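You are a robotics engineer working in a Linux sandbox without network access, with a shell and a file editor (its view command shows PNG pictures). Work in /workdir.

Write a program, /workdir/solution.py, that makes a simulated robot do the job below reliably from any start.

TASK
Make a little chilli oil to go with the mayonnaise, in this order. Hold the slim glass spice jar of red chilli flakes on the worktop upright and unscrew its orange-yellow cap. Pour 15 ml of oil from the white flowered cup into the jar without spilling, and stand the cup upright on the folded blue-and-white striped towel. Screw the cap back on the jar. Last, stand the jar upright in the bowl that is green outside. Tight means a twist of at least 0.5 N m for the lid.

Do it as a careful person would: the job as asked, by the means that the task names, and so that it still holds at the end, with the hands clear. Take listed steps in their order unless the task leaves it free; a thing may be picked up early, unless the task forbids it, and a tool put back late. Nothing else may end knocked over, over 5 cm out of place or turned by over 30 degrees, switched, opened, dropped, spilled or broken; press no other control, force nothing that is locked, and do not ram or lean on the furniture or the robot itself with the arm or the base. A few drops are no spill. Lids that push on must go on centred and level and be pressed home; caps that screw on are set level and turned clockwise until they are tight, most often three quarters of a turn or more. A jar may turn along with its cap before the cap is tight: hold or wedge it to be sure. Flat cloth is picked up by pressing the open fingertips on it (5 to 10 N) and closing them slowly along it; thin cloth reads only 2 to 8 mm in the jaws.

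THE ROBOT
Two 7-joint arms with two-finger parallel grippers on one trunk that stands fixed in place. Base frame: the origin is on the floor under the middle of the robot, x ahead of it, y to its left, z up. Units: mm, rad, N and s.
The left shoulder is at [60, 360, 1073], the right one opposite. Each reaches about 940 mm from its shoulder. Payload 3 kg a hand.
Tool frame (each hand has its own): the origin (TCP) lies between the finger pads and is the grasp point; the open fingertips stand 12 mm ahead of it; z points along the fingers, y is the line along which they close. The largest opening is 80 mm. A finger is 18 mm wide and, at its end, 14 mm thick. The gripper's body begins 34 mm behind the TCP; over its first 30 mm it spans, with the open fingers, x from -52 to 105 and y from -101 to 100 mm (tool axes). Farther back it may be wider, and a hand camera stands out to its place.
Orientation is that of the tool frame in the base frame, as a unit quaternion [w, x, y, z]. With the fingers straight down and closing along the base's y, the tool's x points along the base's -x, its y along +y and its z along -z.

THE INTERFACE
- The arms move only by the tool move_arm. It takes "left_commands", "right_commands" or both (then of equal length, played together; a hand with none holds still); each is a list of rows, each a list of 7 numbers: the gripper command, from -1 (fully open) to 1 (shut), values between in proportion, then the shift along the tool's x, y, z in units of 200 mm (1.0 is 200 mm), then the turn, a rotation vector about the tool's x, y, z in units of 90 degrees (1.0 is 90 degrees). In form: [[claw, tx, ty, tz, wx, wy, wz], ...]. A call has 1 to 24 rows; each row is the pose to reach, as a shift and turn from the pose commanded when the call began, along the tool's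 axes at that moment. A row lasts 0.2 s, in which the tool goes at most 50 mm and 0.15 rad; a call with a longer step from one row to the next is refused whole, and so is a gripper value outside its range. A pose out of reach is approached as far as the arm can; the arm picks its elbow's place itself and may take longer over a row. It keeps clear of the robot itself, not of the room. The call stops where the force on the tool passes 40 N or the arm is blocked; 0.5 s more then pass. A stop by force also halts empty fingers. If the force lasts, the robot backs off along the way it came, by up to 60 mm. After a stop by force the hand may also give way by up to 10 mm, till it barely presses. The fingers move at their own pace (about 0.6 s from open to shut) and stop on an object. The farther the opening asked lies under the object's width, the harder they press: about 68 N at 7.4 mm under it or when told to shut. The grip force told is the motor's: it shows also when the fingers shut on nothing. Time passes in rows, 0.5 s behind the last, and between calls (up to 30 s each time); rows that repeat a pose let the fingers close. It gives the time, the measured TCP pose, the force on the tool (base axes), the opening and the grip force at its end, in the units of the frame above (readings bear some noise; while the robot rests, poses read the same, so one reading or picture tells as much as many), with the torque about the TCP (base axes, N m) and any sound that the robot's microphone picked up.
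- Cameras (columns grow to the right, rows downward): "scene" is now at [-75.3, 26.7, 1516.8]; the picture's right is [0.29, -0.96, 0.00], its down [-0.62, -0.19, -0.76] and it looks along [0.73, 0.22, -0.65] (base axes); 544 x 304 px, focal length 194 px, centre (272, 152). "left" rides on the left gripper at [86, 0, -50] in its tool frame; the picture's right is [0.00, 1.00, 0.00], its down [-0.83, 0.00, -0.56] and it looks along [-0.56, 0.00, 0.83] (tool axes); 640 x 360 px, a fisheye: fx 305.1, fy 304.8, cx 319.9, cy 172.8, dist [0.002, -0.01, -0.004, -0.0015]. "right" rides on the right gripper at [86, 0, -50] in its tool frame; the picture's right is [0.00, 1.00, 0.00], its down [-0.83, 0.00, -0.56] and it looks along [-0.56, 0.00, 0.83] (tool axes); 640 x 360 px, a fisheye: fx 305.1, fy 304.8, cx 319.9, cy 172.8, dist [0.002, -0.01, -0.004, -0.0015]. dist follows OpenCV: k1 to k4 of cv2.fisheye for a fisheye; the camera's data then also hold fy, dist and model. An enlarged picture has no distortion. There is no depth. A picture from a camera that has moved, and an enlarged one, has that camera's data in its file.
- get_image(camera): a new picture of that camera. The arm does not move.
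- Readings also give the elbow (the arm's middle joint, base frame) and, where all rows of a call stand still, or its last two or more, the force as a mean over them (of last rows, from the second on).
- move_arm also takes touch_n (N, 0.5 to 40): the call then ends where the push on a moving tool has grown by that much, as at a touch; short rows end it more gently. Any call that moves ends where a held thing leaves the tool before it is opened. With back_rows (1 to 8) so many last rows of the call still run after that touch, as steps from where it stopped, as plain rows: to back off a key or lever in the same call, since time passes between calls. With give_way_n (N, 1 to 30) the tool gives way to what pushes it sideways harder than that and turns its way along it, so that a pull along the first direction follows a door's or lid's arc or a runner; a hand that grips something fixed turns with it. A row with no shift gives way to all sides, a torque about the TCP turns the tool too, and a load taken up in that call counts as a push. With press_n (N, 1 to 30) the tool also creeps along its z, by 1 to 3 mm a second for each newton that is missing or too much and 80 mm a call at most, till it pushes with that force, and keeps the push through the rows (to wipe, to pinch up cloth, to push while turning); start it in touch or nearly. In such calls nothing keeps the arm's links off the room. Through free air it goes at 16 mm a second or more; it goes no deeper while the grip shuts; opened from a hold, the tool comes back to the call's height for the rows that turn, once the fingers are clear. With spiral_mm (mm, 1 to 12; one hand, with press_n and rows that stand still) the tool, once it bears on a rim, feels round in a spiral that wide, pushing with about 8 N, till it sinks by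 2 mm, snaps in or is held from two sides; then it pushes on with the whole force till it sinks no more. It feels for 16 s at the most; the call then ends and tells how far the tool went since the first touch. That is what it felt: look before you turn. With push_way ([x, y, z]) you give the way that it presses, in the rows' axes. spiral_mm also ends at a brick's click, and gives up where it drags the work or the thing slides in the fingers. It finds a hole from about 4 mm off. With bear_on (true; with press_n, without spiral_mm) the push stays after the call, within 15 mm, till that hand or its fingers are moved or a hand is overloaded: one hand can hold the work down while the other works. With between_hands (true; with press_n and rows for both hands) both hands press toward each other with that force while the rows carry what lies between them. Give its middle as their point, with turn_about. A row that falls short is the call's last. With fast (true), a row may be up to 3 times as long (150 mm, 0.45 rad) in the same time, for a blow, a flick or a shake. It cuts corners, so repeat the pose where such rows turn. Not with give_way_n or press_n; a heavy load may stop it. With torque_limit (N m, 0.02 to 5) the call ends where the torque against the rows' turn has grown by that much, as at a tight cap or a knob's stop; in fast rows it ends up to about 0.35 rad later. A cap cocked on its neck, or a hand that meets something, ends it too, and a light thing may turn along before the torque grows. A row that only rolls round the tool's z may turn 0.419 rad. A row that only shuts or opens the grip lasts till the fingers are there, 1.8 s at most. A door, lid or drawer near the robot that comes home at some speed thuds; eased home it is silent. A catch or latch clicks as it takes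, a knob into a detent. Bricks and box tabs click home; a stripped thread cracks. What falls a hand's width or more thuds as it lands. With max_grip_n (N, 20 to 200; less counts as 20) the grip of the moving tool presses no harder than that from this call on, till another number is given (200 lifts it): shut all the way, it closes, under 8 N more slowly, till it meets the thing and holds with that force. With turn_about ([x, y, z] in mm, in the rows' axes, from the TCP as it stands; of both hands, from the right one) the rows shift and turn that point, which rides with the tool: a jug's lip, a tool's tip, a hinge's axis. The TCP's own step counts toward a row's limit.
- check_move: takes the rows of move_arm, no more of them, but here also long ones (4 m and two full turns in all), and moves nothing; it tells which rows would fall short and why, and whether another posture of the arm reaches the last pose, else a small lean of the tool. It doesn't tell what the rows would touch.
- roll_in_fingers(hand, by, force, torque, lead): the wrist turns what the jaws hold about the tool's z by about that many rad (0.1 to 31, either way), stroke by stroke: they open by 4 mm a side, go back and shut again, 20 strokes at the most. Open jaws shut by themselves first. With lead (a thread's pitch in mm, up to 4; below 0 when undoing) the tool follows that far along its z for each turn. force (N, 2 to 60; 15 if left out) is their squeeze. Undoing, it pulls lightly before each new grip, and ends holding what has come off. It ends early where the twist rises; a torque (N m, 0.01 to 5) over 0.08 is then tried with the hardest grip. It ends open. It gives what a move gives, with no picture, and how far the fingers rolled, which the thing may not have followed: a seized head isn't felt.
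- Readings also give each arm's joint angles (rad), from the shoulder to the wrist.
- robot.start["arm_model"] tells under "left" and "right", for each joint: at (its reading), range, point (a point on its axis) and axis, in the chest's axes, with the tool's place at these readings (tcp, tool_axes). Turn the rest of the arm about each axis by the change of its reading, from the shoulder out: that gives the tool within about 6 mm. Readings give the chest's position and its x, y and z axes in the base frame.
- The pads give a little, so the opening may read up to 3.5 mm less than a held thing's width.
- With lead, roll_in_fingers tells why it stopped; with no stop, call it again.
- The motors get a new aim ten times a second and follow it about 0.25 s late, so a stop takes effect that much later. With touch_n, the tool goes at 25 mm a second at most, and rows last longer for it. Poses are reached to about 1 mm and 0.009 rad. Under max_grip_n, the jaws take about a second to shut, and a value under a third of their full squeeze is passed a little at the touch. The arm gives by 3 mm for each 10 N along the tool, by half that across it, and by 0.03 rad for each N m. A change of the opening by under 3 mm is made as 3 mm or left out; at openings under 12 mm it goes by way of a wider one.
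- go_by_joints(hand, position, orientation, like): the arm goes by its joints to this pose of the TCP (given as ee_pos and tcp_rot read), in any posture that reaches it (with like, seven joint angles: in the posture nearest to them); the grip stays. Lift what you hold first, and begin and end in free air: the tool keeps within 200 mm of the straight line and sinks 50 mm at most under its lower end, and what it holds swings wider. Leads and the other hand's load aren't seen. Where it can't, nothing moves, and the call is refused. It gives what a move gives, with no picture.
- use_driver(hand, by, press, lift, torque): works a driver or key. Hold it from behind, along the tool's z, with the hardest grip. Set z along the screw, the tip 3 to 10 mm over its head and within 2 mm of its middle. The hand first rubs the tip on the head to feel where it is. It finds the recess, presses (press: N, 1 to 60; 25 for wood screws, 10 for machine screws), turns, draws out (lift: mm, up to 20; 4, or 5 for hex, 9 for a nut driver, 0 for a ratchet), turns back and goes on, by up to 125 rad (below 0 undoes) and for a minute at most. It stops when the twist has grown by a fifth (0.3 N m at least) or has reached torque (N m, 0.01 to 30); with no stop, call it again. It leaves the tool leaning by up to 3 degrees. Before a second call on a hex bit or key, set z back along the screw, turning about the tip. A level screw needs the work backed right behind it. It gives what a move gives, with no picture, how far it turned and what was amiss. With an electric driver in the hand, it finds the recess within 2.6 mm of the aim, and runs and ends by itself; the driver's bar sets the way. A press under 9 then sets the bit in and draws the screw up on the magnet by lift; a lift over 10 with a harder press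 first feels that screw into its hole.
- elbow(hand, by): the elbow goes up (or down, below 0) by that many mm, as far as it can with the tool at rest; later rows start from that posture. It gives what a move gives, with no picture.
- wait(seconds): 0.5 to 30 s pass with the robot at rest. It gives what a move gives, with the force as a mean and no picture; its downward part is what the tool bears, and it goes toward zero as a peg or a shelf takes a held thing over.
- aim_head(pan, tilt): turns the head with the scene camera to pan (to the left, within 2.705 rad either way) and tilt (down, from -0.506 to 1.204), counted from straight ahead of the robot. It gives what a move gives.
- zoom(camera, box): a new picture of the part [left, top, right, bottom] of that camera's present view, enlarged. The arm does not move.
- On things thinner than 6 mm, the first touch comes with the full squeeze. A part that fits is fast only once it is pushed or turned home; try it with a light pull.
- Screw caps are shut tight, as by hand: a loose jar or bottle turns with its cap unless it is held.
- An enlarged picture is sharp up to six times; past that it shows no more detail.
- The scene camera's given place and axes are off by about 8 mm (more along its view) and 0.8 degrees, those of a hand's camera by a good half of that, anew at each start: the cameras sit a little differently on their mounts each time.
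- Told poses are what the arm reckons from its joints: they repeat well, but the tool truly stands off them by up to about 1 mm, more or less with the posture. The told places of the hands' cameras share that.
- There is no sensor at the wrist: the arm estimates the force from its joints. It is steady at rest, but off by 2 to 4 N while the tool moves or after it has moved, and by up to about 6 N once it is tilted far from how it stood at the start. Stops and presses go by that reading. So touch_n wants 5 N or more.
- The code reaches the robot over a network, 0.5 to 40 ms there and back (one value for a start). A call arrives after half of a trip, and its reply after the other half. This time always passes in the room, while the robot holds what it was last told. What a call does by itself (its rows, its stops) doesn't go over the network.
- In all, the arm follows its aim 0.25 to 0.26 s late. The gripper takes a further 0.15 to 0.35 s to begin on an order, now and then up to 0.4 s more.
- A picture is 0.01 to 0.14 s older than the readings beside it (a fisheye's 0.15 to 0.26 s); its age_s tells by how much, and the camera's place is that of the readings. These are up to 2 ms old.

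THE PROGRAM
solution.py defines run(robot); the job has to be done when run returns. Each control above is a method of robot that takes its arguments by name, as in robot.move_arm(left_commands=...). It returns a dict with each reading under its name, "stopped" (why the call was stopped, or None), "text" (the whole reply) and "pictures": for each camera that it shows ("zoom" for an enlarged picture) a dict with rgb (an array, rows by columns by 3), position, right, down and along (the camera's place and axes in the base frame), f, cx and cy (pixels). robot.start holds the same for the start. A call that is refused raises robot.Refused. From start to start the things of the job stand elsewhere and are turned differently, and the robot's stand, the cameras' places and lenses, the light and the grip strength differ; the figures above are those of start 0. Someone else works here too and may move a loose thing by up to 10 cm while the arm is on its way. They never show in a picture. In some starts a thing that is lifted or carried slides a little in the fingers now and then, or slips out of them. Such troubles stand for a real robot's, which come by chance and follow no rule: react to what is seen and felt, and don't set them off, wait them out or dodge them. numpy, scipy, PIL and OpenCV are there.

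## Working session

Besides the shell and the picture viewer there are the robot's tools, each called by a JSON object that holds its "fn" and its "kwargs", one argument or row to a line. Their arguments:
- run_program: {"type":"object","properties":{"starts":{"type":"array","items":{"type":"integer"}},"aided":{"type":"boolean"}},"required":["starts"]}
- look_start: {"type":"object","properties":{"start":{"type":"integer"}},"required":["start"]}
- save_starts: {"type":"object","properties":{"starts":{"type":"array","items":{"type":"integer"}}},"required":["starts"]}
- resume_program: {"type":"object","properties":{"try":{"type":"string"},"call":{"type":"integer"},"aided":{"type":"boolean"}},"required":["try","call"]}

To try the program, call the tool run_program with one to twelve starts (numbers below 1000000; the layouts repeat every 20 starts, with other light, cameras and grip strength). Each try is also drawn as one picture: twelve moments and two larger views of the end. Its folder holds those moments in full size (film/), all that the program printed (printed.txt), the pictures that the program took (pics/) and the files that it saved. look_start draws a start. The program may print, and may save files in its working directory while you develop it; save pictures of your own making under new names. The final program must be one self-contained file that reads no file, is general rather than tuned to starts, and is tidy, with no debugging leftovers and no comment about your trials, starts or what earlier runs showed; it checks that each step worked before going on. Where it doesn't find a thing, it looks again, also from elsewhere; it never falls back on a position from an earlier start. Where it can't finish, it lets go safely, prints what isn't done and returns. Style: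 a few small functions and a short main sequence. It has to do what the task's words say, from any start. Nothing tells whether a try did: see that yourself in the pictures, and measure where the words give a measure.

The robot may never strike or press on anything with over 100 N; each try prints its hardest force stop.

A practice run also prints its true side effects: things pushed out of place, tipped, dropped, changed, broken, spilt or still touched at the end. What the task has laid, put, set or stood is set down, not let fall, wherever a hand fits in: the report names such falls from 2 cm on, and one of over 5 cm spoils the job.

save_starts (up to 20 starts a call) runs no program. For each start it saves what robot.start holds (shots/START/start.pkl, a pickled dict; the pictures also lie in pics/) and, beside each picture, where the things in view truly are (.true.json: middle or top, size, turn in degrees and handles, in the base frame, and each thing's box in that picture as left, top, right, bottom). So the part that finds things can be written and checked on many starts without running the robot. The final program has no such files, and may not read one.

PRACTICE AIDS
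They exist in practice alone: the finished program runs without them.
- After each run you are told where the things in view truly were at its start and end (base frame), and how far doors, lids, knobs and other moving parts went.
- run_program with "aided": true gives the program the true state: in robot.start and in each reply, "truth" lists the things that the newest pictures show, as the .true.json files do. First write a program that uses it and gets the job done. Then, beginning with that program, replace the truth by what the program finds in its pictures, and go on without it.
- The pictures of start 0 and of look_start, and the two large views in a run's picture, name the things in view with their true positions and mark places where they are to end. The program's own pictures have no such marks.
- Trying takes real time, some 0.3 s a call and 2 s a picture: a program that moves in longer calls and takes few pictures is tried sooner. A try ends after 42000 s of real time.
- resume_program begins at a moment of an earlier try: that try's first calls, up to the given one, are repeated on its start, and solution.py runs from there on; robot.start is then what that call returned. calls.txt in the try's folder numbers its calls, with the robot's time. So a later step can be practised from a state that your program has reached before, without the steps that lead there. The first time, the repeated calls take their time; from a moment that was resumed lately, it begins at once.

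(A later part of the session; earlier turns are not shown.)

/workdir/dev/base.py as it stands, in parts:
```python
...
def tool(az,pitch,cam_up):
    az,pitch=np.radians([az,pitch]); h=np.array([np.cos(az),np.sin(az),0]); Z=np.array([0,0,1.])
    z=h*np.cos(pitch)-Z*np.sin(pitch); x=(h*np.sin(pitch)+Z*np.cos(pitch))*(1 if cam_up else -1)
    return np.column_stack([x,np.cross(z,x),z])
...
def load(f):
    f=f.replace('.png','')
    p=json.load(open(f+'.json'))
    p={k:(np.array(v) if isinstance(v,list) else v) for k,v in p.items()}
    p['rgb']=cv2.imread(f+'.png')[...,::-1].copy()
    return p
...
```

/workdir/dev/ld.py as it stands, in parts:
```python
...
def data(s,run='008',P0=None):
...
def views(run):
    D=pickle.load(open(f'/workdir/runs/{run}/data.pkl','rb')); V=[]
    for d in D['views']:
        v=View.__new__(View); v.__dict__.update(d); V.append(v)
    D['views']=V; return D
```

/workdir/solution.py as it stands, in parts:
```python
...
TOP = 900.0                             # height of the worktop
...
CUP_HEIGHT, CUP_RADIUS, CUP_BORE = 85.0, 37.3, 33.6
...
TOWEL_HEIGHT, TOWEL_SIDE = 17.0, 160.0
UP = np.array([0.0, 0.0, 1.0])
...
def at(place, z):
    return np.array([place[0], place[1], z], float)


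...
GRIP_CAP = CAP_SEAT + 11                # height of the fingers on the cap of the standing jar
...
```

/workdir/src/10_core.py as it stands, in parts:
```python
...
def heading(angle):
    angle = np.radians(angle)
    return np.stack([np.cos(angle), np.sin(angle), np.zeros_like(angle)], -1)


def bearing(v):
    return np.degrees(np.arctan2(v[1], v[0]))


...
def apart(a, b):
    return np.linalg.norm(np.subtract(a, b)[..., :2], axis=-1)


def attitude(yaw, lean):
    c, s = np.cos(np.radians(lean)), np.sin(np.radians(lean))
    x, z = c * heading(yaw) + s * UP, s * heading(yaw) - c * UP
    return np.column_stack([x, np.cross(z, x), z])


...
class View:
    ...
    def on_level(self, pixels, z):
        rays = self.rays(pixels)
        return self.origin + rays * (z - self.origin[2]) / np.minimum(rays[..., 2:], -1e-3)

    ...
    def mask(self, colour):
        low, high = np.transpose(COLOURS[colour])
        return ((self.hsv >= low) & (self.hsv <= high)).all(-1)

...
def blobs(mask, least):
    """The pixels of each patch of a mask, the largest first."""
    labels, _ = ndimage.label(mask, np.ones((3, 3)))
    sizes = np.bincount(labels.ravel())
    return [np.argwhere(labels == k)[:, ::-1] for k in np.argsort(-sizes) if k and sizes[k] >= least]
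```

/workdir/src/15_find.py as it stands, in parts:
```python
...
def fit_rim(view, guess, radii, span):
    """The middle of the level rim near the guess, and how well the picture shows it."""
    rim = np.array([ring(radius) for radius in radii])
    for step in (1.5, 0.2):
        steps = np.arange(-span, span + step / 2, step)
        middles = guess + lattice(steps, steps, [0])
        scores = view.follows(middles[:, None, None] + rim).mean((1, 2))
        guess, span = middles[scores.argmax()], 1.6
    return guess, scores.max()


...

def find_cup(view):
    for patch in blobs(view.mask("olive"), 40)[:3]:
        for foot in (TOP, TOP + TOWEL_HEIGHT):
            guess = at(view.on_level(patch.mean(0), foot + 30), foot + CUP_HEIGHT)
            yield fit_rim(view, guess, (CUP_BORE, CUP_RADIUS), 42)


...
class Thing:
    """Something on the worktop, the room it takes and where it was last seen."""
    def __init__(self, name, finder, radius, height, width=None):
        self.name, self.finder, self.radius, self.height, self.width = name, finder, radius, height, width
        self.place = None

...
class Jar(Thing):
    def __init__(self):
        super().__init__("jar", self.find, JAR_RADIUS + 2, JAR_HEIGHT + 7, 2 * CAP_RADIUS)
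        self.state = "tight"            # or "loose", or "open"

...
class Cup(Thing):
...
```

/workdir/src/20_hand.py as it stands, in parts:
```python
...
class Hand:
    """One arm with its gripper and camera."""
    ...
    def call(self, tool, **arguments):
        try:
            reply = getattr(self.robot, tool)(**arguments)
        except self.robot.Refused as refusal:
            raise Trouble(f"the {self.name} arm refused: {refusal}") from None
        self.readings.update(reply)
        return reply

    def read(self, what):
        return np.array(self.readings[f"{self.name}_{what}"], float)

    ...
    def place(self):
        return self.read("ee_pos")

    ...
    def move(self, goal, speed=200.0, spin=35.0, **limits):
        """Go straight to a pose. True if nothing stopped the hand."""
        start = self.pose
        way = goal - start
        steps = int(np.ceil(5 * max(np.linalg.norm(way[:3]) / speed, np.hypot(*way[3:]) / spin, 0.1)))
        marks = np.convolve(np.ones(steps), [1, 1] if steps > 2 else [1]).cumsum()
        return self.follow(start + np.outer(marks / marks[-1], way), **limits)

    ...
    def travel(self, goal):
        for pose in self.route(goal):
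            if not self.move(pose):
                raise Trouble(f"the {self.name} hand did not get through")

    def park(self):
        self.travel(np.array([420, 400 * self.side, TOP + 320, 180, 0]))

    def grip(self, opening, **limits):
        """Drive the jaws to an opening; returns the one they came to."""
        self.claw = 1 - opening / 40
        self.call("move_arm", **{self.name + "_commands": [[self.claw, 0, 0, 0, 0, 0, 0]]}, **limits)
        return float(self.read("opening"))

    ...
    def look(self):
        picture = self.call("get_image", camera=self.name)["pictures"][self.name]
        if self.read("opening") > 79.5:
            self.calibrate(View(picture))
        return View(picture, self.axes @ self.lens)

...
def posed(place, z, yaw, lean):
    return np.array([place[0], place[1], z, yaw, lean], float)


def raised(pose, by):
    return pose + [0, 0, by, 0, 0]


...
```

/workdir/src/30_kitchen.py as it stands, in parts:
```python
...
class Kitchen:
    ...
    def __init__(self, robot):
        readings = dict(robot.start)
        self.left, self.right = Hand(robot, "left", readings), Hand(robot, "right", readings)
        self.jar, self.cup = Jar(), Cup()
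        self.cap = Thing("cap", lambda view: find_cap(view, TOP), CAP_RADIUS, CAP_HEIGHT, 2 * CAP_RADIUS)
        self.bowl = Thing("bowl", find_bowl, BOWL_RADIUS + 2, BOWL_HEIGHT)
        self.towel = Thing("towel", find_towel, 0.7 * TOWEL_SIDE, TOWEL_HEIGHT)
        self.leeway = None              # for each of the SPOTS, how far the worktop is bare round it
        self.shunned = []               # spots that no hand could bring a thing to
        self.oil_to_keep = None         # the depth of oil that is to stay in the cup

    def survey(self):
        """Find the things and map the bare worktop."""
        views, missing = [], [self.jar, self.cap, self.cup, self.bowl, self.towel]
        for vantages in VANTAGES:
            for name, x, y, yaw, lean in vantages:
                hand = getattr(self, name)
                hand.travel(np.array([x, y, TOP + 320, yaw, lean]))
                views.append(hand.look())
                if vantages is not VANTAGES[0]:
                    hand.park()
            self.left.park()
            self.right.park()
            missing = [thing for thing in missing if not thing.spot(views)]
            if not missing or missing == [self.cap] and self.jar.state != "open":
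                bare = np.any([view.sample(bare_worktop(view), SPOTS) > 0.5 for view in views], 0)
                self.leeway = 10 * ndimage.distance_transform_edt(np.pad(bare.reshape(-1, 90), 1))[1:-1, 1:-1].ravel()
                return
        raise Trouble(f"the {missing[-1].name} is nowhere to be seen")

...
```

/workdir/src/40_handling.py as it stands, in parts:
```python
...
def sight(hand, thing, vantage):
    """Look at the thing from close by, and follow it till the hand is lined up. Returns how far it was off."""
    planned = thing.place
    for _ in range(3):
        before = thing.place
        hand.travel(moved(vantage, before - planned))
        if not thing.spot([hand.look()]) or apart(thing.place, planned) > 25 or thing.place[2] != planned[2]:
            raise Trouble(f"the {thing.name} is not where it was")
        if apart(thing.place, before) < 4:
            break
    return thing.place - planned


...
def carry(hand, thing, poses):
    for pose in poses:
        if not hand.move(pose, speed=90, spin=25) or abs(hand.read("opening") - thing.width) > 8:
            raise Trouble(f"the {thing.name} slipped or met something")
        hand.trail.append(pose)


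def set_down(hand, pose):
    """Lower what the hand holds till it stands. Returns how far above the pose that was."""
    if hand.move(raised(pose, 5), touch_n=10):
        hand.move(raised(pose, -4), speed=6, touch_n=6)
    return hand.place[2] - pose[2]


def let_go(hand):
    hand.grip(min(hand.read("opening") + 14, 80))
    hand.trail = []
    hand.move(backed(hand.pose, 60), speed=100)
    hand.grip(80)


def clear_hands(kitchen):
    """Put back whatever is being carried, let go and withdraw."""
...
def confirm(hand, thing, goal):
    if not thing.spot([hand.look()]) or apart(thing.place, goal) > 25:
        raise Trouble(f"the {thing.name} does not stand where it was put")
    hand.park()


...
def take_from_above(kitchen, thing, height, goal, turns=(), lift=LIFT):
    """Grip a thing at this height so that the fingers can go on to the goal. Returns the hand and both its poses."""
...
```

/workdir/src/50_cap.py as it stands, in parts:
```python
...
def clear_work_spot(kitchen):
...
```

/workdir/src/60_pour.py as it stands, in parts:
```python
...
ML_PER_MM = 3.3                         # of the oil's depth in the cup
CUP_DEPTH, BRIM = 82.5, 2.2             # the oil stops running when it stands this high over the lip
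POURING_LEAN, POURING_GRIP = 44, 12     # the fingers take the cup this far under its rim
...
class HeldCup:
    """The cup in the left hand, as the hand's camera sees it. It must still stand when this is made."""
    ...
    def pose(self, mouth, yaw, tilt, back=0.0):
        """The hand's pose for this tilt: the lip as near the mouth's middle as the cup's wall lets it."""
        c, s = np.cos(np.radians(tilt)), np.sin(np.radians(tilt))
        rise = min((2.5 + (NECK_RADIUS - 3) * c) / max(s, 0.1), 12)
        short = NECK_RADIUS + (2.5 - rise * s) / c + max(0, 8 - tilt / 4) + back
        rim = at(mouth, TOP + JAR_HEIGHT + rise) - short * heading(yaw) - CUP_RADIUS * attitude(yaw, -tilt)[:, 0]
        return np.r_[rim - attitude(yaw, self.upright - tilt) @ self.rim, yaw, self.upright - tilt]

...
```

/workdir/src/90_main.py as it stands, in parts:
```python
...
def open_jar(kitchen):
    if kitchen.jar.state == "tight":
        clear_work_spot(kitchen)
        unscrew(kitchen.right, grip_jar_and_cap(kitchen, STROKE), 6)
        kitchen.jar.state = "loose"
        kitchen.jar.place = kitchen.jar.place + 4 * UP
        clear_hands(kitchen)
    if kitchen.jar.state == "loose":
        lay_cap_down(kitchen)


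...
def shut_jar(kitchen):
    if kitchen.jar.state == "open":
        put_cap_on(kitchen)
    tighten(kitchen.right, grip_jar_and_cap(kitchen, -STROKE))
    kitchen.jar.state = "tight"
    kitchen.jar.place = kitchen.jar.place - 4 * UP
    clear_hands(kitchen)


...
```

```bash
cd /workdir; cat > dev/sub.py <<'E'
def sub(f,a,b):
    f='/workdir/src/'+f; s=open(f).read(); assert s.count(a)==1,(f,a,s.count(a)); open(f,'w').write(s.replace(a,b,1))
E
python3 - <<'E'
exec(open('dev/sub.py').read())
f='15_find.py'
sub(f,'''    for step in (1.5, 0.2):
''','''    for step in (span / 30, 0.2):
''')
sub(f,'''def find_cup(view):
    for patch in blobs(view.mask("olive"), 40)[:3]:
        for foot in (TOP, TOP + TOWEL_HEIGHT):
            guess = at(view.on_level(patch.mean(0), foot + 30), foot + CUP_HEIGHT)
            yield fit_rim(view, guess, (CUP_BORE, CUP_RADIUS), 42)
''','''def find_cup(view, towel):
    for patch in blobs(view.mask("olive"), 40)[:3]:
        oil = view.on_level(patch.mean(0), TOP + 30)
        foot = TOP + TOWEL_HEIGHT * (towel is not None and apart(oil, towel) < 85)
        yield fit_rim(view, at(oil, foot + CUP_HEIGHT), (CUP_BORE, CUP_RADIUS), 42)
''')
sub(f,'''    def __init__(self):
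        super().__init__("cup", find_cup, 72''','''    def __init__(self, towel):
        super().__init__("cup", lambda view: find_cup(view, towel.place), 72''')
f='30_kitchen.py'
sub(f,'''        self.jar, self.cup = Jar(), Cup()
''','')
sub(f,'''        self.leeway = None ''','''        self.jar, self.cup = Jar(), Cup(self.towel)
        self.leeway = None ''')
sub(f,'[self.jar, self.cap, self.cup, self.bowl, self.towel]','[self.jar, self.cap, self.towel, self.cup, self.bowl]')
sub('40_handling.py',' or thing.place[2] != planned[2]','')
sub('90_main.py','''        kitchen.jar.place = kitchen.jar.place + 4 * UP
''','')
sub('90_main.py','''    kitchen.jar.place = kitchen.jar.place - 4 * UP
''','')
sub('60_pour.py','82.5, 2.2 ','82.5, 1.25')
E
cat > dev/hooks.py <<'E'


# ================= dev hooks
import pickle,time,traceback,zlib
def true_places(T):
    T={t['name']:t for t in T}; o={}
    if 'flowered cup' in T: c=T['flowered cup']; o['cup']=np.array(c['centre'])-2.7*heading(c['yaw'])-12.2*heading(c['yaw']+90); o['handle']=c['yaw']+57.5
    for k,n in (('jar','chilli flakes jar'),('towel','folded tea towel'),('bowl','green bowl'),('cap','lid'),('scale','kitchen scale')):
        if n in T: o[k]=np.array(T[n]['centre']); o[k+'_rot']=(T[n].get('yaw'),T[n].get('tilt'))
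    return o,T
DEV={'views':[],'truth':[],'seen':{}}
LOG=open('log.txt','w')
def log(*a): print(*a,file=LOG,flush=True)
np.set_printoptions(precision=1,suppress=True,linewidth=200)
_call=Hand.call
def _mycall(h,tool,**a):
    r=_call(h,tool,**a)
    if 'truth' in r and r.get('pictures'): DEV['truth']=r['truth']; DEV['seen'].update(true_places(r['truth'])[0])
    if tool in('move_arm','wait'):
        st=[f.name for f in traceback.extract_stack()][-6:-1]
        log(f"{h.readings['clock']:.1f}",h.name[0],'/'.join(n for n in st if n not in('follow','move','run','_mycall')),h.pose.round(1),'op',h.read('opening'),'F',h.read('wrist_force'),'Mz',h.read('moment')[2],{k:v for k,v in a.items() if 'commands' not in k} or '',('STOP '+str(r['stopped'])) if r['stopped'] else '',[l for l in r['text'].split('\n') if ':' not in l[:22] and l.strip()] or '')
    return r
Hand.call=_mycall
def rec(h,v):
    T=true_places(h.readings.get('truth',[]))[0]
    DEV['views'].append(dict(v.__dict__,tcp=h.place,tool=h.axes,lens=h.lens,hand=h.name,truth=T,opening=h.read('opening'),step=DEV.get('step'),clock=h.readings['clock'],tag=[f.name for f in traceback.extract_stack()][-4])); v.tool=h.axes; v.hand=h.name; log('  view',len(DEV['views'])-1,{k:T[k] for k in('cap','cap_rot','jar','jar_rot','cup') if k in T}); return v
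_look=Hand.look; Hand.look=lambda h:rec(h,_look(h))
_lc=Hand.look_closely; Hand.look_closely=lambda h,b:rec(h,_lc(h,b))
_spot=Thing.spot
def _myspot(t,views):
    r=_spot(t,views); T=true_places(DEV['truth'])[0] if len(views)==1 else DEV['seen']
    e=(t.place-T[t.name])@attitude(bearing(views[0].tool[:,1])+90,0) if r and t.name in T else None
    log('  spot',t.name,len(views),t.place if r else 'NOT',getattr(t,'state',getattr(t,'handle','')),'' if e is None else f'err {e[0]:.1f} {e[1]:.1f}')
    return r
Thing.spot=_myspot
_g=HeldCup.gauge
def _myg(c): _g(c); log('  gauge depth %.2f upright %.2f'%(c.depth,c.upright),c.rim); DEV.setdefault('depths',[]).append(round(c.depth,2))
HeldCup.gauge=_myg
_p=persist
def persist(k,step,tries=5):
    DEV['step']=step.__name__; log('=====',step.__name__); DEV['k']=k
    try:
        if 'before' in DEV: DEV['before'](k,step.__name__)
        ok=_p(k,step,tries)
    except Exception as e:
        print('CRASH',repr(e),[(f.name,f.lineno) for f in traceback.extract_tb(e.__traceback__)][1:]); ok=False
    if not ok or step.__name__=='stand_jar_in_bowl':
        print('t',round(k.left.readings['clock']),'depths',DEV.get('depths')); dump()
    return ok
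def dump(): pickle.dump({a:b for a,b in DEV.items() if a not in('k','before')},open('data.pkl','wb'))
E
cat > dev/t_weigh.py <<'E'
def weigh(k,name):
    S=DEV['seen'].get('scale')
    if name not in('open_jar','stand_jar_in_bowl') or S is None or S[0]>850: return
    jar=k.jar; home=jar.place.copy(); goal=at(S+[-15,10,0],TOP+18+GRIP_CAP)
    try:
        if apart(home,goal)<150 or name=='open_jar' and not(465<home[0]<675 and -95<home[1]<195):
            clear_work_spot(k); home=jar.place.copy()
        hand,start,end=take_from_above(k,jar,TOP+GRIP_CAP,goal,lift=20)
        carry(hand,jar,[raised(start,110),raised(end,92),raised(end,20)]); set_down(hand,end); hand.grip(55)
        hand.move(raised(end,25)); hand.call('wait',seconds=3); v=hand.look(); other=k.left if hand is k.right else k.right
        p=posed(S+[-170,-30*hand.side,0],TOP+230,180,15)
        hand.move(raised(end,110)); hand.park(); other.travel(p); v=other.look(); cv2.imwrite(f'weigh_{name}.png',v.rgb[...,::-1]); other.park()
        hand.travel(raised(end,40)); hand.move(end,touch_n=10); hand.grip(0)
        carry(hand,jar,[raised(end,92),raised(start,110),raised(start,20)]); set_down(hand,start); let_go(hand); confirm(hand,jar,home)
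    except Trouble as e: print('weigh',e); clear_hands(k); k.survey()
DEV['before']=weigh
E
cat dev/build.sh; bash dev/build.sh dev/hooks.py dev/t_weigh.py; python3 -c "import solution"; python3 /tmp/c1.py 2>&1 | grep -v cup; python3 - <<'E'
import json,glob
for s in range(20):
    o={}
    for f in glob.glob(f'/workdir/shots/{s}/pics/*.true.json'):
        T=json.load(open(f)); T=T if isinstance(T,list) else T.get('things',T)
        for t in T: o[t['name']]=t['centre'][:2]
    print(s,*[(n[-5:],[int(x) for x in o[n]]) for n in ('chilli flakes jar','flowered cup','folded tea towel','green bowl','kitchen scale') if n in o])
E
```

```text
#!/bin/bash
# usage: dev/build.sh [extra files...]  -> solution.py
cd /workdir; cat src/[0-9]*.py "$@" > solution.py; python3 -m py_compile solution.py
0 skew -0.31 depth 23.81 [ 8.64  0.51 -9.45] 0.10s before 23.82 up 44.12 slide 0.10 after 18.92 up 44.12 ml 16.2 tilt max 68.18 end 68.13 model 67.98 onset 62.7
   mouth  pour_:0.4(0.76) pour_:0.8(0.88) pour_:0.1(0.87) pour_:0.8(0.73) put_c:6.4(0.00)
Traceback (most recent call last):
  File "/tmp/c1.py", line 25, in <module>
                                                ~~~~~~~~^^^Traceback (most recent call last):
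  File "<stdin>", line 6, in <module>
KeyError: 'centre'
```

```bash
cd /workdir; cat > dev/layouts.py <<'E'
import json,glob
for s in range(20):
    o={}
    for f in glob.glob(f'/workdir/shots/{s}/pics/*.true.json'):
        T=json.load(open(f)); T=T if isinstance(T,list) else T.get('things',T)
        for t in T:
            if 'centre' in t: o[t['name']]=t['centre'][:2]
    print(s,*[f'{n[-5:].strip()} {int(o[n][0])},{int(o[n][1])};' for n in ('chilli flakes jar','flowered cup','folded tea towel','green bowl','kitchen scale') if n in o])
E
python3 dev/layouts.py
```

```text
0 s jar 907,316; d cup 587,-34; towel 704,458; bowl 692,-241;
1 s jar 612,41; d cup 486,-168; towel 526,390; scale 820,110;
2 s jar 812,268; d cup 543,-65; towel 613,161; bowl 611,-264;
3 s jar 842,12; d cup 587,-138; towel 671,222; bowl 632,-403;
4 s jar 883,171; d cup 725,53; towel 797,431; bowl 703,-300;
5 s jar 753,126; d cup 680,-116; towel 705,342; bowl 662,-327;
6 s jar 695,-64; d cup 534,-206; towel 480,304; bowl 529,-480;
7 s jar 698,226; d cup 516,15; towel 488,344; bowl 488,-365;
8 s jar 775,89; d cup 732,-129; towel 638,394;
9 s jar 671,88; d cup 462,12; towel 449,365; bowl 461,-377;
10 s jar 673,235; d cup 533,-26; towel 565,415;
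11 s jar 699,275; d cup 547,113; towel 498,491; bowl 552,-242;
12 s jar 775,26; d cup 741,-227; towel 736,216; bowl 619,-419;
13 s jar 665,194; d cup 538,-17; towel 458,157; bowl 484,-341;
14 s jar 677,-17; d cup 644,-209; towel 522,145;
15 s jar 591,145; d cup 422,34; towel 532,314; bowl 412,-346;
16 s jar 831,18; d cup 726,-130; towel 579,297;
17 s jar 586,113; d cup 377,-58; towel 543,339; bowl 455,-329;
18 s jar 844,154; d cup 724,-108; towel 645,170;
19 s jar 579,226; d cup 503,-54; towel 401,349;
```

{"fn": "run_program", "kwargs": {
  "starts": [1,7,9,17,0,3,13,14],
  "aided": true
}}

```text
start 1: the program ran to its end; ended at 93 s after 59 calls; force stops 0; side effects: chilli flakes jar tipped; picture: runs/016_start1/film.png
truly, at the start (base frame, mm): chilli flakes jar middle [612.0, 41.0, 950.0], turned -46.0 degrees; flowered cup middle [486.0, -168.0, 943.0], turned 72.0 degrees; folded tea towel middle [526.0, 390.0, 908.0], turned 119.0 degrees; dip bowl top [425.0, -448.0, 908.0], turned 28.0 degrees; lid middle [612.0, 41.0, 994.0], turned -46.0 degrees; speed dial middle [782.0, -391.0, 1269.0], turned to 0.0 degrees (shut 0.0, open 160.0); kitchen scale tare button middle [734.0, 55.0, 919.0], slid to -0.0 (shut 0.0, open 2.0); stick blender middle [769.0, -396.0, 1171.0], turned -70.0 degrees; kitchen scale middle [820.0, 110.0, 909.0], turned -90.0 degrees; kettle lid middle [976.0, 364.0, 1115.0], turned to -0.0 degrees (shut 0.0, open 82.0); kettle switch middle [902.0, 282.0, 938.0], turned to 0.0 degrees (shut 0.0, open 14.0)
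truly, at the end (base frame, mm): chilli flakes jar middle [625.0, 110.0, 922.0], turned 170.0 degrees; flowered cup middle [486.0, -168.0, 943.0], turned 72.0 degrees; folded tea towel middle [526.0, 390.0, 908.0], turned 119.0 degrees; dip bowl top [425.0, -448.0, 908.0], turned 28.0 degrees; green bowl middle [425.0, -448.0, 934.0], turned 28.0 degrees; stick blender middle [769.0, -396.0, 1171.0], turned -70.0 degrees; blender shaft middle [720.0, -413.0, 1000.0], turned -70.0 degrees; speed dial middle [782.0, -391.0, 1269.0], turned to 0.0 degrees (shut 0.0, open 160.0); blending beaker middle [693.0, -423.0, 977.0], turned -90.0 degrees; lid middle [633.0, 154.0, 922.0], turned 170.0 degrees
truly, parts that move: speed dial turns from 0 (shut) to 160 (open) degrees: 0 at the start, 0 to 0 on the way, 0 at the end; kitchen scale tare button slides from 0 (shut) to 2 (open) mm: -0 at the start, -0 to -0 on the way, -0 at the end; kettle lid turns from 0 (shut) to 82 (open) degrees: -0 at the start, -0 to -0 on the way, -0 at the end; kettle switch turns from 0 (shut) to 14 (open) degrees: 0 at the start, 0 to 0 on the way, 0 at the end; socket switch turns from -9 (shut) to 9 (open) degrees: 9 at the start, 9 to 9 on the way, 9 at the end; blender turbo key slides from 0 (shut) to 2 (open) mm: -0 at the start, -0 to -0 on the way, -0 at the end; top drawer slides from 0 (shut) to 475 (open) mm: 0 at the start, 0 to 0 on the way, 0 at the end
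weigh the jar slipped or met something
CRASH Trouble('the cap is nowhere to be seen') [('weigh', 1101), ('survey', 519)]
t 93 depths None
Not done: open jar, pour oil, stand cup on towel, shut jar, stand jar in bowl

start 7: the program ran to its end; ended at 384 s after 225 calls; force stops 5, the hardest at 72 N; side effects: none; picture: runs/016_start7/film.png
truly, at the start (base frame, mm): chilli flakes jar middle [698.0, 226.0, 950.0], turned 44.0 degrees; flowered cup middle [516.0, 15.0, 943.0], turned -1.0 degrees; folded tea towel middle [488.0, 344.0, 908.0], turned -14.0 degrees; dip bowl top [488.0, -365.0, 908.0], turned -141.0 degrees; stick blender middle [819.0, -346.0, 1171.0], turned -70.0 degrees; lid middle [698.0, 226.0, 994.0], turned 44.0 degrees; blender shaft middle [770.0, -363.0, 1000.0], turned -70.0 degrees; green bowl middle [488.0, -365.0, 934.0], turned -141.0 degrees; blending beaker middle [743.0, -373.0, 977.0], turned -90.0 degrees
truly, at the end (base frame, mm): chilli flakes jar middle [667.0, -98.0, 950.0], turned 22.0 degrees; flowered cup middle [516.0, 15.0, 943.0], turned -1.0 degrees; folded tea towel middle [488.0, 344.0, 908.0], turned -14.0 degrees; dip bowl top [488.0, -365.0, 908.0], turned -141.0 degrees; green bowl middle [488.0, -365.0, 934.0], turned -141.0 degrees; stick blender middle [819.0, -346.0, 1171.0], turned -70.0 degrees; blender shaft middle [770.0, -363.0, 1000.0], turned -70.0 degrees; blending beaker middle [743.0, -373.0, 977.0], turned -90.0 degrees; speed dial middle [832.0, -341.0, 1269.0], turned to 0.0 degrees (shut 0.0, open 160.0); lid middle [667.0, -98.0, 997.0], turned 48.0 degrees
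truly, parts that move: kitchen scale tare button slides from 0 (shut) to 2 (open) mm: -0 at the start, -0 to -0 on the way, -0 at the end; socket switch turns from -9 (shut) to 9 (open) degrees: 9 at the start, 9 to 9 on the way, 9 at the end; kettle switch turns from 0 (shut) to 14 (open) degrees: 0 at the start, 0 to 0 on the way, 0 at the end; kettle lid turns from 0 (shut) to 82 (open) degrees: -0 at the start, -0 to -0 on the way, -0 at the end; top drawer slides from 0 (shut) to 475 (open) mm: 0 at the start, 0 to 0 on the way, 0 at the end; blender turbo key slides from 0 (shut) to 2 (open) mm: -0 at the start, -0 to -0 on the way, -0 at the end; blender on key slides from 0 (shut) to 2 (open) mm: -0 at the start, -0 to -0 on the way, -0 at the end; second drawer slides from 0 (shut) to 475 (open) mm: 0 at the start, 0 to 0 on the way, 0 at the end
open_jar: the cap slipped or met something
open_jar: the cap slipped or met something
open_jar: the cap slipped or met something
open_jar: the cap slipped or met something
open_jar: the cap slipped or met something
t 384 depths None
Not done: open jar, pour oil, stand cup on towel, shut jar, stand jar in bowl

start 9: the program ran to its end; ended at 365 s after 205 calls; force stops 5, the hardest at 65 N; side effects: none; picture: runs/016_start9/film.png
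truly, at the start (base frame, mm): chilli flakes jar middle [671.0, 88.0, 950.0], turned -118.0 degrees; flowered cup middle [462.0, 12.0, 943.0], turned 30.0 degrees; folded tea towel middle [449.0, 365.0, 908.0], turned 150.0 degrees; dip bowl top [461.0, -377.0, 908.0], turned 50.0 degrees; blender turbo key middle [795.0, -354.0, 1203.0], slid to -0.0 (shut 0.0, open 2.0); blender on key middle [801.0, -352.0, 1227.0], slid to -0.0 (shut 0.0, open 2.0); stick blender middle [819.0, -346.0, 1171.0], turned -70.0 degrees; speed dial middle [832.0, -341.0, 1269.0], turned to 0.0 degrees (shut 0.0, open 160.0); blender shaft middle [770.0, -363.0, 1000.0], turned -70.0 degrees; blending beaker middle [743.0, -373.0, 977.0], turned -90.0 degrees; lid middle [671.0, 88.0, 994.0], turned -118.0 degrees; green bowl middle [461.0, -377.0, 934.0], turned 50.0 degrees; blender cord middle [909.0, -269.0, 957.0]
truly, at the end (base frame, mm): chilli flakes jar middle [703.0, 114.0, 950.0], turned -90.0 degrees; flowered cup middle [462.0, 12.0, 943.0], turned 30.0 degrees; folded tea towel middle [449.0, 365.0, 908.0], turned 150.0 degrees; dip bowl top [461.0, -377.0, 908.0], turned 50.0 degrees; green bowl middle [461.0, -377.0, 934.0], turned 50.0 degrees; stick blender middle [819.0, -346.0, 1171.0], turned -70.0 degrees; blender shaft middle [770.0, -363.0, 1000.0], turned -70.0 degrees; blending beaker middle [743.0, -373.0, 977.0], turned -90.0 degrees; speed dial middle [832.0, -341.0, 1269.0], turned to 0.0 degrees (shut 0.0, open 160.0)
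truly, parts that move: blender turbo key slides from 0 (shut) to 2 (open) mm: -0 at the start, -0 to -0 on the way, -0 at the end; blender on key slides from 0 (shut) to 2 (open) mm: -0 at the start, -0 to -0 on the way, -0 at the end; speed dial turns from 0 (shut) to 160 (open) degrees: 0 at the start, 0 to 0 on the way, 0 at the end; kitchen scale tare button slides from 0 (shut) to 2 (open) mm: -0 at the start, -0 to -0 on the way, -0 at the end; socket switch turns from -9 (shut) to 9 (open) degrees: 9 at the start, 9 to 9 on the way, 9 at the end; kettle switch turns from 0 (shut) to 14 (open) degrees: 0 at the start, 0 to 0 on the way, 0 at the end; kettle lid turns from 0 (shut) to 82 (open) degrees: -0 at the start, -0 to -0 on the way, -0 at the end; top drawer slides from 0 (shut) to 475 (open) mm: 0 at the start, 0 to 0 on the way, 0 at the end
open_jar: the cap slipped or met something
open_jar: the cap slipped or met something
open_jar: the cap slipped or met something
open_jar: the cap slipped or met something
open_jar: the cap slipped or met something
t 365 depths None
Not done: open jar, pour oil, stand cup on towel, shut jar, stand jar in bowl

start 17: the program ran to its end; ended at 443 s after 252 calls; force stops 5, the hardest at 64 N; side effects: none; picture: runs/016_start17/film.png
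truly, at the start (base frame, mm): chilli flakes jar middle [586.0, 113.0, 950.0], turned 126.0 degrees; flowered cup middle [377.0, -58.0, 943.0], turned -76.0 degrees; folded tea towel middle [543.0, 339.0, 908.0], turned 78.0 degrees; dip bowl top [455.0, -329.0, 908.0], turned 97.0 degrees; lid middle [586.0, 113.0, 994.0], turned 126.0 degrees; blender on key middle [751.0, -402.0, 1227.0], slid to -0.0 (shut 0.0, open 2.0); blender turbo key middle [745.0, -404.0, 1203.0], slid to -0.0 (shut 0.0, open 2.0); speed dial middle [782.0, -391.0, 1269.0], turned to 0.0 degrees (shut 0.0, open 160.0); stick blender middle [769.0, -396.0, 1171.0], turned -70.0 degrees; green bowl middle [455.0, -329.0, 934.0], turned 97.0 degrees
truly, at the end (base frame, mm): chilli flakes jar middle [542.0, 0.0, 950.0], turned 104.0 degrees; flowered cup middle [377.0, -58.0, 943.0], turned -76.0 degrees; folded tea towel middle [543.0, 339.0, 908.0], turned 78.0 degrees; dip bowl top [455.0, -329.0, 908.0], turned 97.0 degrees; green bowl middle [455.0, -329.0, 934.0], turned 97.0 degrees; stick blender middle [769.0, -396.0, 1171.0], turned -70.0 degrees; speed dial middle [782.0, -391.0, 1269.0], turned to 0.0 degrees (shut 0.0, open 160.0); blender shaft middle [720.0, -413.0, 1000.0], turned -70.0 degrees; blending beaker middle [693.0, -422.0, 977.0], turned -90.0 degrees
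truly, parts that move: blender on key slides from 0 (shut) to 2 (open) mm: -0 at the start, -0 to -0 on the way, -0 at the end; blender turbo key slides from 0 (shut) to 2 (open) mm: -0 at the start, -0 to -0 on the way, -0 at the end; speed dial turns from 0 (shut) to 160 (open) degrees: 0 at the start, 0 to 0 on the way, 0 at the end; kitchen scale tare button slides from 0 (shut) to 2 (open) mm: -0 at the start, -0 to -0 on the way, -0 at the end; socket switch turns from -9 (shut) to 9 (open) degrees: 9 at the start, 9 to 9 on the way, 9 at the end; kettle lid turns from 0 (shut) to 82 (open) degrees: -0 at the start, -0 to -0 on the way, -0 at the end; kettle switch turns from 0 (shut) to 14 (open) degrees: 0 at the start, 0 to 0 on the way, 0 at the end; top drawer slides from 0 (shut) to 475 (open) mm: 0 at the start, 0 to 0 on the way, 0 at the end
weigh the jar slipped or met something
open_jar: the cap slipped or met something
open_jar: the cap slipped or met something
open_jar: the cap slipped or met something
open_jar: the cap slipped or met something
open_jar: the cap slipped or met something
t 443 depths None
Not done: open jar, pour oil, stand cup on towel, shut jar, stand jar in bowl

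start 0: the program ran to its end; ended at 70 s after 49 calls; force stops 0; side effects: none; picture: runs/016_start0/film.png
truly, at the start (base frame, mm): chilli flakes jar middle [907.0, 316.0, 950.0], turned 56.0 degrees; flowered cup middle [587.0, -34.0, 943.0], turned 12.0 degrees; folded tea towel middle [704.0, 458.0, 908.0], turned 158.0 degrees; dip bowl top [692.0, -241.0, 908.0], turned -164.0 degrees; green bowl middle [692.0, -241.0, 934.0], turned -164.0 degrees
truly, at the end (base frame, mm): chilli flakes jar middle [907.0, 316.0, 950.0], turned 56.0 degrees; flowered cup middle [777.0, 29.0, 943.0], turned 34.0 degrees; folded tea towel middle [704.0, 458.0, 908.0], turned 158.0 degrees; dip bowl top [692.0, -241.0, 908.0], turned -164.0 degrees; kitchen scale tare button middle [984.0, 105.0, 919.0], slid to -0.0 (shut 0.0, open 2.0); green bowl middle [692.0, -241.0, 934.0], turned -164.0 degrees; lid middle [907.0, 316.0, 994.0], turned 56.0 degrees; kitchen scale middle [1070.0, 160.0, 909.0], turned -90.0 degrees; blender plug middle [1120.0, -40.0, 952.0], turned -90.0 degrees; socket switch middle [1141.0, -107.0, 952.0], turned to 9.0 degrees (shut -9.0, open 9.0); top drawer middle [779.0, -285.0, 780.0], slid to 0.0 (shut 0.0, open 475.0); blender shaft middle [970.0, -363.0, 1000.0], turned -70.0 degrees; blending beaker middle [943.0, -372.0, 977.0], turned -90.0 degrees
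truly, parts that move: top drawer slides from 0 (shut) to 475 (open) mm: 0 at the start, 0 to 0 on the way, 0 at the end; kitchen scale tare button slides from 0 (shut) to 2 (open) mm: -0 at the start, -0 to -0 on the way, -0 at the end; socket switch turns from -9 (shut) to 9 (open) degrees: 9 at the start, 9 to 9 on the way, 9 at the end
open_jar: the left hand did not get through
open_jar: the left hand did not get through
open_jar: the left hand did not get through
open_jar: the left hand did not get through
open_jar: the left hand did not get through
t 70 depths None
Not done: open jar, pour oil, stand cup on towel, shut jar, stand jar in bowl

start 3: the program ran to its end; ended at 417 s after 259 calls; force stops 5, the hardest at 69 N; side effects: none; picture: runs/016_start3/film.png
truly, at the start (base frame, mm): chilli flakes jar middle [842.0, 12.0, 950.0], turned -79.0 degrees; flowered cup middle [587.0, -138.0, 943.0], turned -112.0 degrees; folded tea towel middle [671.0, 222.0, 908.0], turned 26.0 degrees; dip bowl top [632.0, -403.0, 908.0], turned -100.0 degrees; blender on key middle [951.0, -402.0, 1227.0], slid to -0.0 (shut 0.0, open 2.0); blender turbo key middle [945.0, -404.0, 1203.0], slid to -0.0 (shut 0.0, open 2.0); green bowl middle [632.0, -403.0, 934.0], turned -100.0 degrees; speed dial middle [982.0, -391.0, 1269.0], turned to 0.0 degrees (shut 0.0, open 160.0); stick blender middle [969.0, -396.0, 1171.0], turned -70.0 degrees; blender shaft middle [920.0, -413.0, 1000.0], turned -70.0 degrees
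truly, at the end (base frame, mm): chilli flakes jar middle [555.0, 17.0, 950.0], turned -90.0 degrees; flowered cup middle [667.0, -189.0, 943.0], turned -28.0 degrees; folded tea towel middle [671.0, 222.0, 908.0], turned 26.0 degrees; dip bowl top [632.0, -403.0, 908.0], turned -100.0 degrees; green bowl middle [632.0, -403.0, 934.0], turned -100.0 degrees
truly, parts that move: blender on key slides from 0 (shut) to 2 (open) mm: -0 at the start, -0 to -0 on the way, -0 at the end; blender turbo key slides from 0 (shut) to 2 (open) mm: -0 at the start, -0 to -0 on the way, -0 at the end; speed dial turns from 0 (shut) to 160 (open) degrees: 0 at the start, 0 to 0 on the way, 0 at the end; kitchen scale tare button slides from 0 (shut) to 2 (open) mm: -0 at the start, -0 to -0 on the way, -0 at the end; top drawer slides from 0 (shut) to 475 (open) mm: 0 at the start, 0 to 0 on the way, 0 at the end; second drawer slides from 0 (shut) to 475 (open) mm: 0 at the start, 0 to 0 on the way, 0 at the end; socket switch turns from -9 (shut) to 9 (open) degrees: 9 at the start, 9 to 9 on the way, 9 at the end; kettle switch turns from 0 (shut) to 14 (open) degrees: 0 at the start, 0 to 0 on the way, 0 at the end
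open_jar: the cap slipped or met something
open_jar: the cap slipped or met something
open_jar: the cap slipped or met something
open_jar: the cap slipped or met something
open_jar: the cap slipped or met something
t 417 depths None
Not done: open jar, pour oil, stand cup on towel, shut jar, stand jar in bowl

start 13: the program ran to its end; ended at 344 s after 198 calls; force stops 4, the hardest at 66 N; side effects: none; picture: runs/016_start13/film.png
truly, at the start (base frame, mm): chilli flakes jar middle [665.0, 194.0, 950.0], turned 58.0 degrees; flowered cup middle [538.0, -17.0, 943.0], turned -69.0 degrees; folded tea towel middle [458.0, 157.0, 908.0], turned -73.0 degrees; dip bowl top [484.0, -341.0, 908.0], turned 44.0 degrees; blender turbo key middle [795.0, -354.0, 1203.0], slid to -0.0 (shut 0.0, open 2.0); stick blender middle [819.0, -346.0, 1171.0], turned -70.0 degrees; speed dial middle [832.0, -341.0, 1269.0], turned to 0.0 degrees (shut 0.0, open 160.0); blender shaft middle [770.0, -363.0, 1000.0], turned -70.0 degrees; lid middle [665.0, 194.0, 994.0], turned 58.0 degrees; blending beaker middle [743.0, -373.0, 977.0], turned -90.0 degrees; green bowl middle [484.0, -341.0, 934.0], turned 44.0 degrees; blender cord middle [909.0, -269.0, 957.0]; socket switch middle [941.0, -107.0, 952.0], turned to 9.0 degrees (shut -9.0, open 9.0); blender plug middle [920.0, -40.0, 952.0], turned -90.0 degrees; kitchen scale tare button middle [784.0, 105.0, 919.0], slid to -0.0 (shut 0.0, open 2.0)
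truly, at the end (base frame, mm): chilli flakes jar middle [677.0, 138.0, 950.0], turned 57.0 degrees; flowered cup middle [538.0, -17.0, 943.0], turned -69.0 degrees; folded tea towel middle [458.0, 157.0, 908.0], turned -73.0 degrees; dip bowl top [484.0, -341.0, 908.0], turned 44.0 degrees; green bowl middle [484.0, -341.0, 934.0], turned 44.0 degrees; stick blender middle [819.0, -346.0, 1171.0], turned -70.0 degrees; blender shaft middle [770.0, -363.0, 1000.0], turned -70.0 degrees; blending beaker middle [743.0, -373.0, 977.0], turned -90.0 degrees; lid middle [677.0, 138.0, 997.0], turned 93.0 degrees
truly, parts that move: blender turbo key slides from 0 (shut) to 2 (open) mm: -0 at the start, -0 to -0 on the way, -0 at the end; speed dial turns from 0 (shut) to 160 (open) degrees: 0 at the start, 0 to 0 on the way, 0 at the end; socket switch turns from -9 (shut) to 9 (open) degrees: 9 at the start, 9 to 9 on the way, 9 at the end; kitchen scale tare button slides from 0 (shut) to 2 (open) mm: -0 at the start, -0 to -0 on the way, -0 at the end; kettle switch turns from 0 (shut) to 14 (open) degrees: 0 at the start, 0 to 0 on the way, 0 at the end; kettle lid turns from 0 (shut) to 82 (open) degrees: -0 at the start, -0 to -0 on the way, -0 at the end; blender on key slides from 0 (shut) to 2 (open) mm: -0 at the start, -0 to -0 on the way, -0 at the end; top drawer slides from 0 (shut) to 475 (open) mm: 0 at the start, 0 to 0 on the way, 0 at the end
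open_jar: the cap slipped or met something
open_jar: the cap slipped or met something
open_jar: the cap slipped or met something
open_jar: the cap slipped or met something
open_jar: the cap slipped or met something
t 344 depths None
Not done: open jar, pour oil, stand cup on towel, shut jar, stand jar in bowl

start 14: the program ran to its end; ended at 202 s after 116 calls; force stops 0; side effects: none; picture: runs/016_start14/film.png
truly, at the start (base frame, mm): chilli flakes jar middle [677.0, -17.0, 950.0], turned -9.0 degrees; flowered cup middle [644.0, -209.0, 943.0], turned -20.0 degrees; folded tea towel middle [522.0, 145.0, 908.0], turned 155.0 degrees; dip bowl top [555.0, -545.0, 908.0], turned 43.0 degrees; lid middle [677.0, -17.0, 994.0], turned -9.0 degrees; blender on key middle [851.0, -502.0, 1227.0], slid to -0.0 (shut 0.0, open 2.0); blender turbo key middle [845.0, -504.0, 1203.0], slid to -0.0 (shut 0.0, open 2.0)
truly, at the end (base frame, mm): chilli flakes jar middle [640.0, -79.0, 950.0], turned -13.0 degrees; flowered cup middle [462.0, -49.0, 943.0], turned 4.0 degrees; folded tea towel middle [522.0, 145.0, 908.0], turned 155.0 degrees; dip bowl top [555.0, -545.0, 908.0], turned 43.0 degrees; green bowl middle [555.0, -545.0, 934.0], turned 43.0 degrees; blender turbo key middle [845.0, -504.0, 1203.0], slid to -0.0 (shut 0.0, open 2.0); blender on key middle [851.0, -502.0, 1227.0], slid to -0.0 (shut 0.0, open 2.0); lid middle [640.0, -79.0, 994.0], turned -13.0 degrees
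truly, parts that move: blender on key slides from 0 (shut) to 2 (open) mm: -0 at the start, -0 to -0 on the way, -0 at the end; blender turbo key slides from 0 (shut) to 2 (open) mm: -0 at the start, -0 to -0 on the way, -0 at the end; kitchen scale tare button slides from 0 (shut) to 2 (open) mm: -0 at the start, -0 to -0 on the way, -0 at the end; top drawer slides from 0 (shut) to 475 (open) mm: 0 at the start, 0 to 0 on the way, 0 at the end; socket switch turns from -9 (shut) to 9 (open) degrees: 9 at the start, 9 to 9 on the way, 9 at the end; second drawer slides from 0 (shut) to 475 (open) mm: 0 at the start, 0 to 0 on the way, 0 at the end; kettle switch turns from 0 (shut) to 14 (open) degrees: 0 at the start, 0 to 0 on the way, 0 at the end
open_jar: the jar is not where it was
open_jar: the jar is not where it was
open_jar: the jar is not where it was
open_jar: the jar is not where it was
open_jar: the jar is not where it was
t 202 depths None
Not done: open jar, pour oil, stand cup on towel, shut jar, stand jar in bowl
```

```bash
cd /workdir; cut -c1-215 runs/016_start3/log.txt | sed -n '/unscrew/,$p' | grep -v "regrip/grip" | head -42 | tail -32
```

```text
154.6 r persist/open_jar/unscrew [ 542.    17.8 1000.9  285.9  -50. ] op 38.5 F [ 0.   2.5 -2.5] Mz 0.01   ["right joints allow a turn about the tool's z of: [4.014, -1.571]"]
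156.7 r open_jar/unscrew/is_free [ 542.4   18.  1009.6  285.9  -50. ] op 38.5 F [-0.1  0.4 -2.5] Mz -0.12 {'touch_n': 8}  ["right joints allow a turn about the tool's z of: [4.014, -1.571]"]
158.4 r open_jar/unscrew/is_free [ 542.1   18.4 1000.9  286.   -50.1] op 38.5 F [ 1.3  1.3 -2.2] Mz 0.05   ["right joints allow a turn about the tool's z of: [4.014, -1.571]"]
159.6 r persist/open_jar/clear_hands/let_go/grip [ 542.1   18.4 1000.8  286.   -50.1] op 52.6 F [ 1.   0.5 -1.5] Mz 0.05   ["right joints allow a turn about the tool's z of: [4.014, -1.571]"]
161.3 r open_jar/clear_hands/let_go [ 554.7  -26.6 1039.7  286.   -49.9] op 52.6 F [ 0.3 -0.2 -0.4] Mz 0.08   ["right joints allow a turn about the tool's z of: [4.014, -1.571]"]
162.6 r persist/open_jar/clear_hands/let_go/grip [ 554.7  -26.6 1039.7  286.   -49.9] op 79.9 F [ 0.3 -0.3 -0.5] Mz 0.08   ["right joints allow a turn about the tool's z of: [4.014, -1.571]"]
163.9 r clear_hands/park/travel [ 554.6  -26.1 1089.8  286.   -49.9] op 79.9 F [ 0.9  0.2 -0.2] Mz 0.12   ["right joints allow a turn about the tool's z of: [4.014, -1.571]"]
168.4 r clear_hands/park/travel [ 419.4 -400.3 1218.5  180.1   -0. ] op 79.9 F [-1.1 -1.3 -1.5] Mz 0.0   ["right joints allow a turn about the tool's z of: [3.316, -4.712]"]
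169.5 l persist/open_jar/clear_hands/let_go/grip [542.1  23.3 962.7 270.2  84. ] op 56.2 F [ 1.1 -4.6  0.8] Mz 0.12   ["left joints allow a turn about the tool's z of: [4.189, -1.396]"]
171.4 l open_jar/clear_hands/let_go [541.9  82.6 970.  270.2  84. ] op 56.2 F [ 0.6 -5.5  1.9] Mz 0.17   ["left joints allow a turn about the tool's z of: [4.189, -1.396]"]
172.5 l persist/open_jar/clear_hands/let_go/grip [541.9  82.5 970.  270.2  84. ] op 79.9 F [ 0.6 -5.5  2. ] Mz 0.18   ["left joints allow a turn about the tool's z of: [4.189, -1.396]"]
174.2 l clear_hands/park/travel [ 541.5   82.9 1090.   270.3   84.1] op 79.9 F [ 1.  -5.5  0.3] Mz 0.01   ["left joints allow a turn about the tool's z of: [4.363, -1.222]"]
179.0 l clear_hands/park/travel [ 421.4  398.8 1220.4  179.8   -0.3] op 79.9 F [ 0.1 -0.9 -0.5] Mz 0.02   ["left joints allow a turn about the tool's z of: [4.712, -3.316]"]
182.6 r take/sight/travel [ 543.5   16.9 1088.1  217.7   -0.1] op 79.9 F [-0.7 -0.2 -0.8] Mz 0.07   ["right joints allow a turn about the tool's z of: [1.92, -4.189]"]
183.7 r take/sight/travel [ 542.7   18.  1064.7  218.2    0.3] op 79.9 F [ 0.1  0.6 -0.6] Mz 0.02   ["right joints allow a turn about the tool's z of: [1.92, -4.189]"]
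  view 10 {'cap': array([541.,  20., 998.]), 'cap_rot': (-54.0, 0), 'jar': array([541.,  20., 950.]), 'jar_rot': (-89.0, 0), 'cup': array([ 658.9, -198.5,  943. ])}
  spot jar 1 [541.1  18.5 998. ] loose err 0.8 -1.3
184.9 r open_jar/lay_cap_down/take_from_above/take/grip [ 542.7   17.9 1064.8  218.2    0.3] op 52.9 F [ 0.   0.5 -0.6] Mz 0.02   ["right joints allow a turn about the tool's z of: [1.92, -4.189]"]
186.2 r lay_cap_down/take_from_above/take [ 541.2   18.8 1038.9  218.2   -0.1] op 52.9 F [-1.8 -0.9 -0.4] Mz 0.08   ["right joints allow a turn about the tool's z of: [1.92, -4.189]"]
188.5 r lay_cap_down/take_from_above/take [ 541.    18.6 1003.6  218.2   -0.1] op 52.9 F [-0.6 -0.7 -0.8] Mz -0.04 {'touch_n': 12}  ["right joints allow a turn about the tool's z of: [1.92, -4.189]"]
190.1 r open_jar/lay_cap_down/take_from_above/take/grip [ 540.7   18.6 1003.6  218.2    0.2] op 38.2 F [-1.1  0.  -1.4] Mz 0.07   ["right joints allow a turn about the tool's z of: [1.92, -4.189]"]
191.4 r open_jar/lay_cap_down/carry [ 540.9   18.2 1024.5  218.2    0. ] op 38.2 F [-1.3 -0.3 -3.3] Mz -0.18   ["right joints allow a turn about the tool's z of: [1.92, -4.189]"]
194.3 r open_jar/lay_cap_down/carry [ 680.3  -40.  1023.3  207.3    0. ] op 38.2 F [-1.2  0.5 -2.6] Mz 0.15   ["right joints allow a turn about the tool's z of: [1.92, -4.189]"]
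195.7 r open_jar/lay_cap_down/carry [ 682.2  -39.6 1003.5  207.1   -0.6] op 38.2 F [-1.9  0.1  3.1] Mz 0.08  STOP stopped in row 5 (right hand): the force on the tool passed its limit at 59 N (the readings are from 
197.0 r persist/persist/clear_hands [ 680.4  -39.2 1022.7  207.2   -0.2] op 38.2 F [-0.7 -0.7 -1.7] Mz 0.22   ["right joints allow a turn about the tool's z of: [1.92, -4.189]"]
200.7 r persist/persist/clear_hands [ 540.5   17.5 1024.8  218.2   -0.1] op 38.2 F [-0.3  0.2 -3.6] Mz -0.03   ["right joints allow a turn about the tool's z of: [1.92, -4.189]"]
202.2 r persist/clear_hands/set_down [ 541.6   18.1 1008.9  218.2    0.3] op 38.2 F [-0.3  1.3 -2.9] Mz 0.04 {'touch_n': 10}  ["right joints allow a turn about the tool's z of: [1.92, -4.189]"]
204.6 r persist/clear_hands/set_down [ 541.5   18.3 1003.5  218.1   -0.1] op 38.2 F [-0.3  1.  -1.3] Mz 0.11 {'touch_n': 6} STOP stopped in row 9 (right hand): the force on the tool changed by as much as was asked; 
205.5 r persist/persist/clear_hands/let_go/grip [ 541.5   18.3 1003.4  218.1   -0.1] op 52.2 F [-0.7  0.3 -0.9] Mz 0.08   ["right joints allow a turn about the tool's z of: [1.92, -4.189]"]
207.4 r persist/clear_hands/let_go [ 541.2   19.  1063.8  218.1   -0.1] op 52.2 F [-1.2 -0.2 -1.5] Mz -0.05   ["right joints allow a turn about the tool's z of: [1.92, -4.189]"]
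208.5 r persist/persist/clear_hands/let_go/grip [ 541.2   19.  1063.8  218.1   -0.1] op 79.9 F [-1.2 -0.2 -1.5] Mz -0.05   ["right joints allow a turn about the tool's z of: [1.92, -4.189]"]
209.6 r clear_hands/park/travel [ 540.8   18.5 1090.   218.2   -0. ] op 79.9 F [-1.2  0.9 -1.4] Mz 0.05   ["right joints allow a turn about the tool's z of: [1.92, -4.189]"]
```

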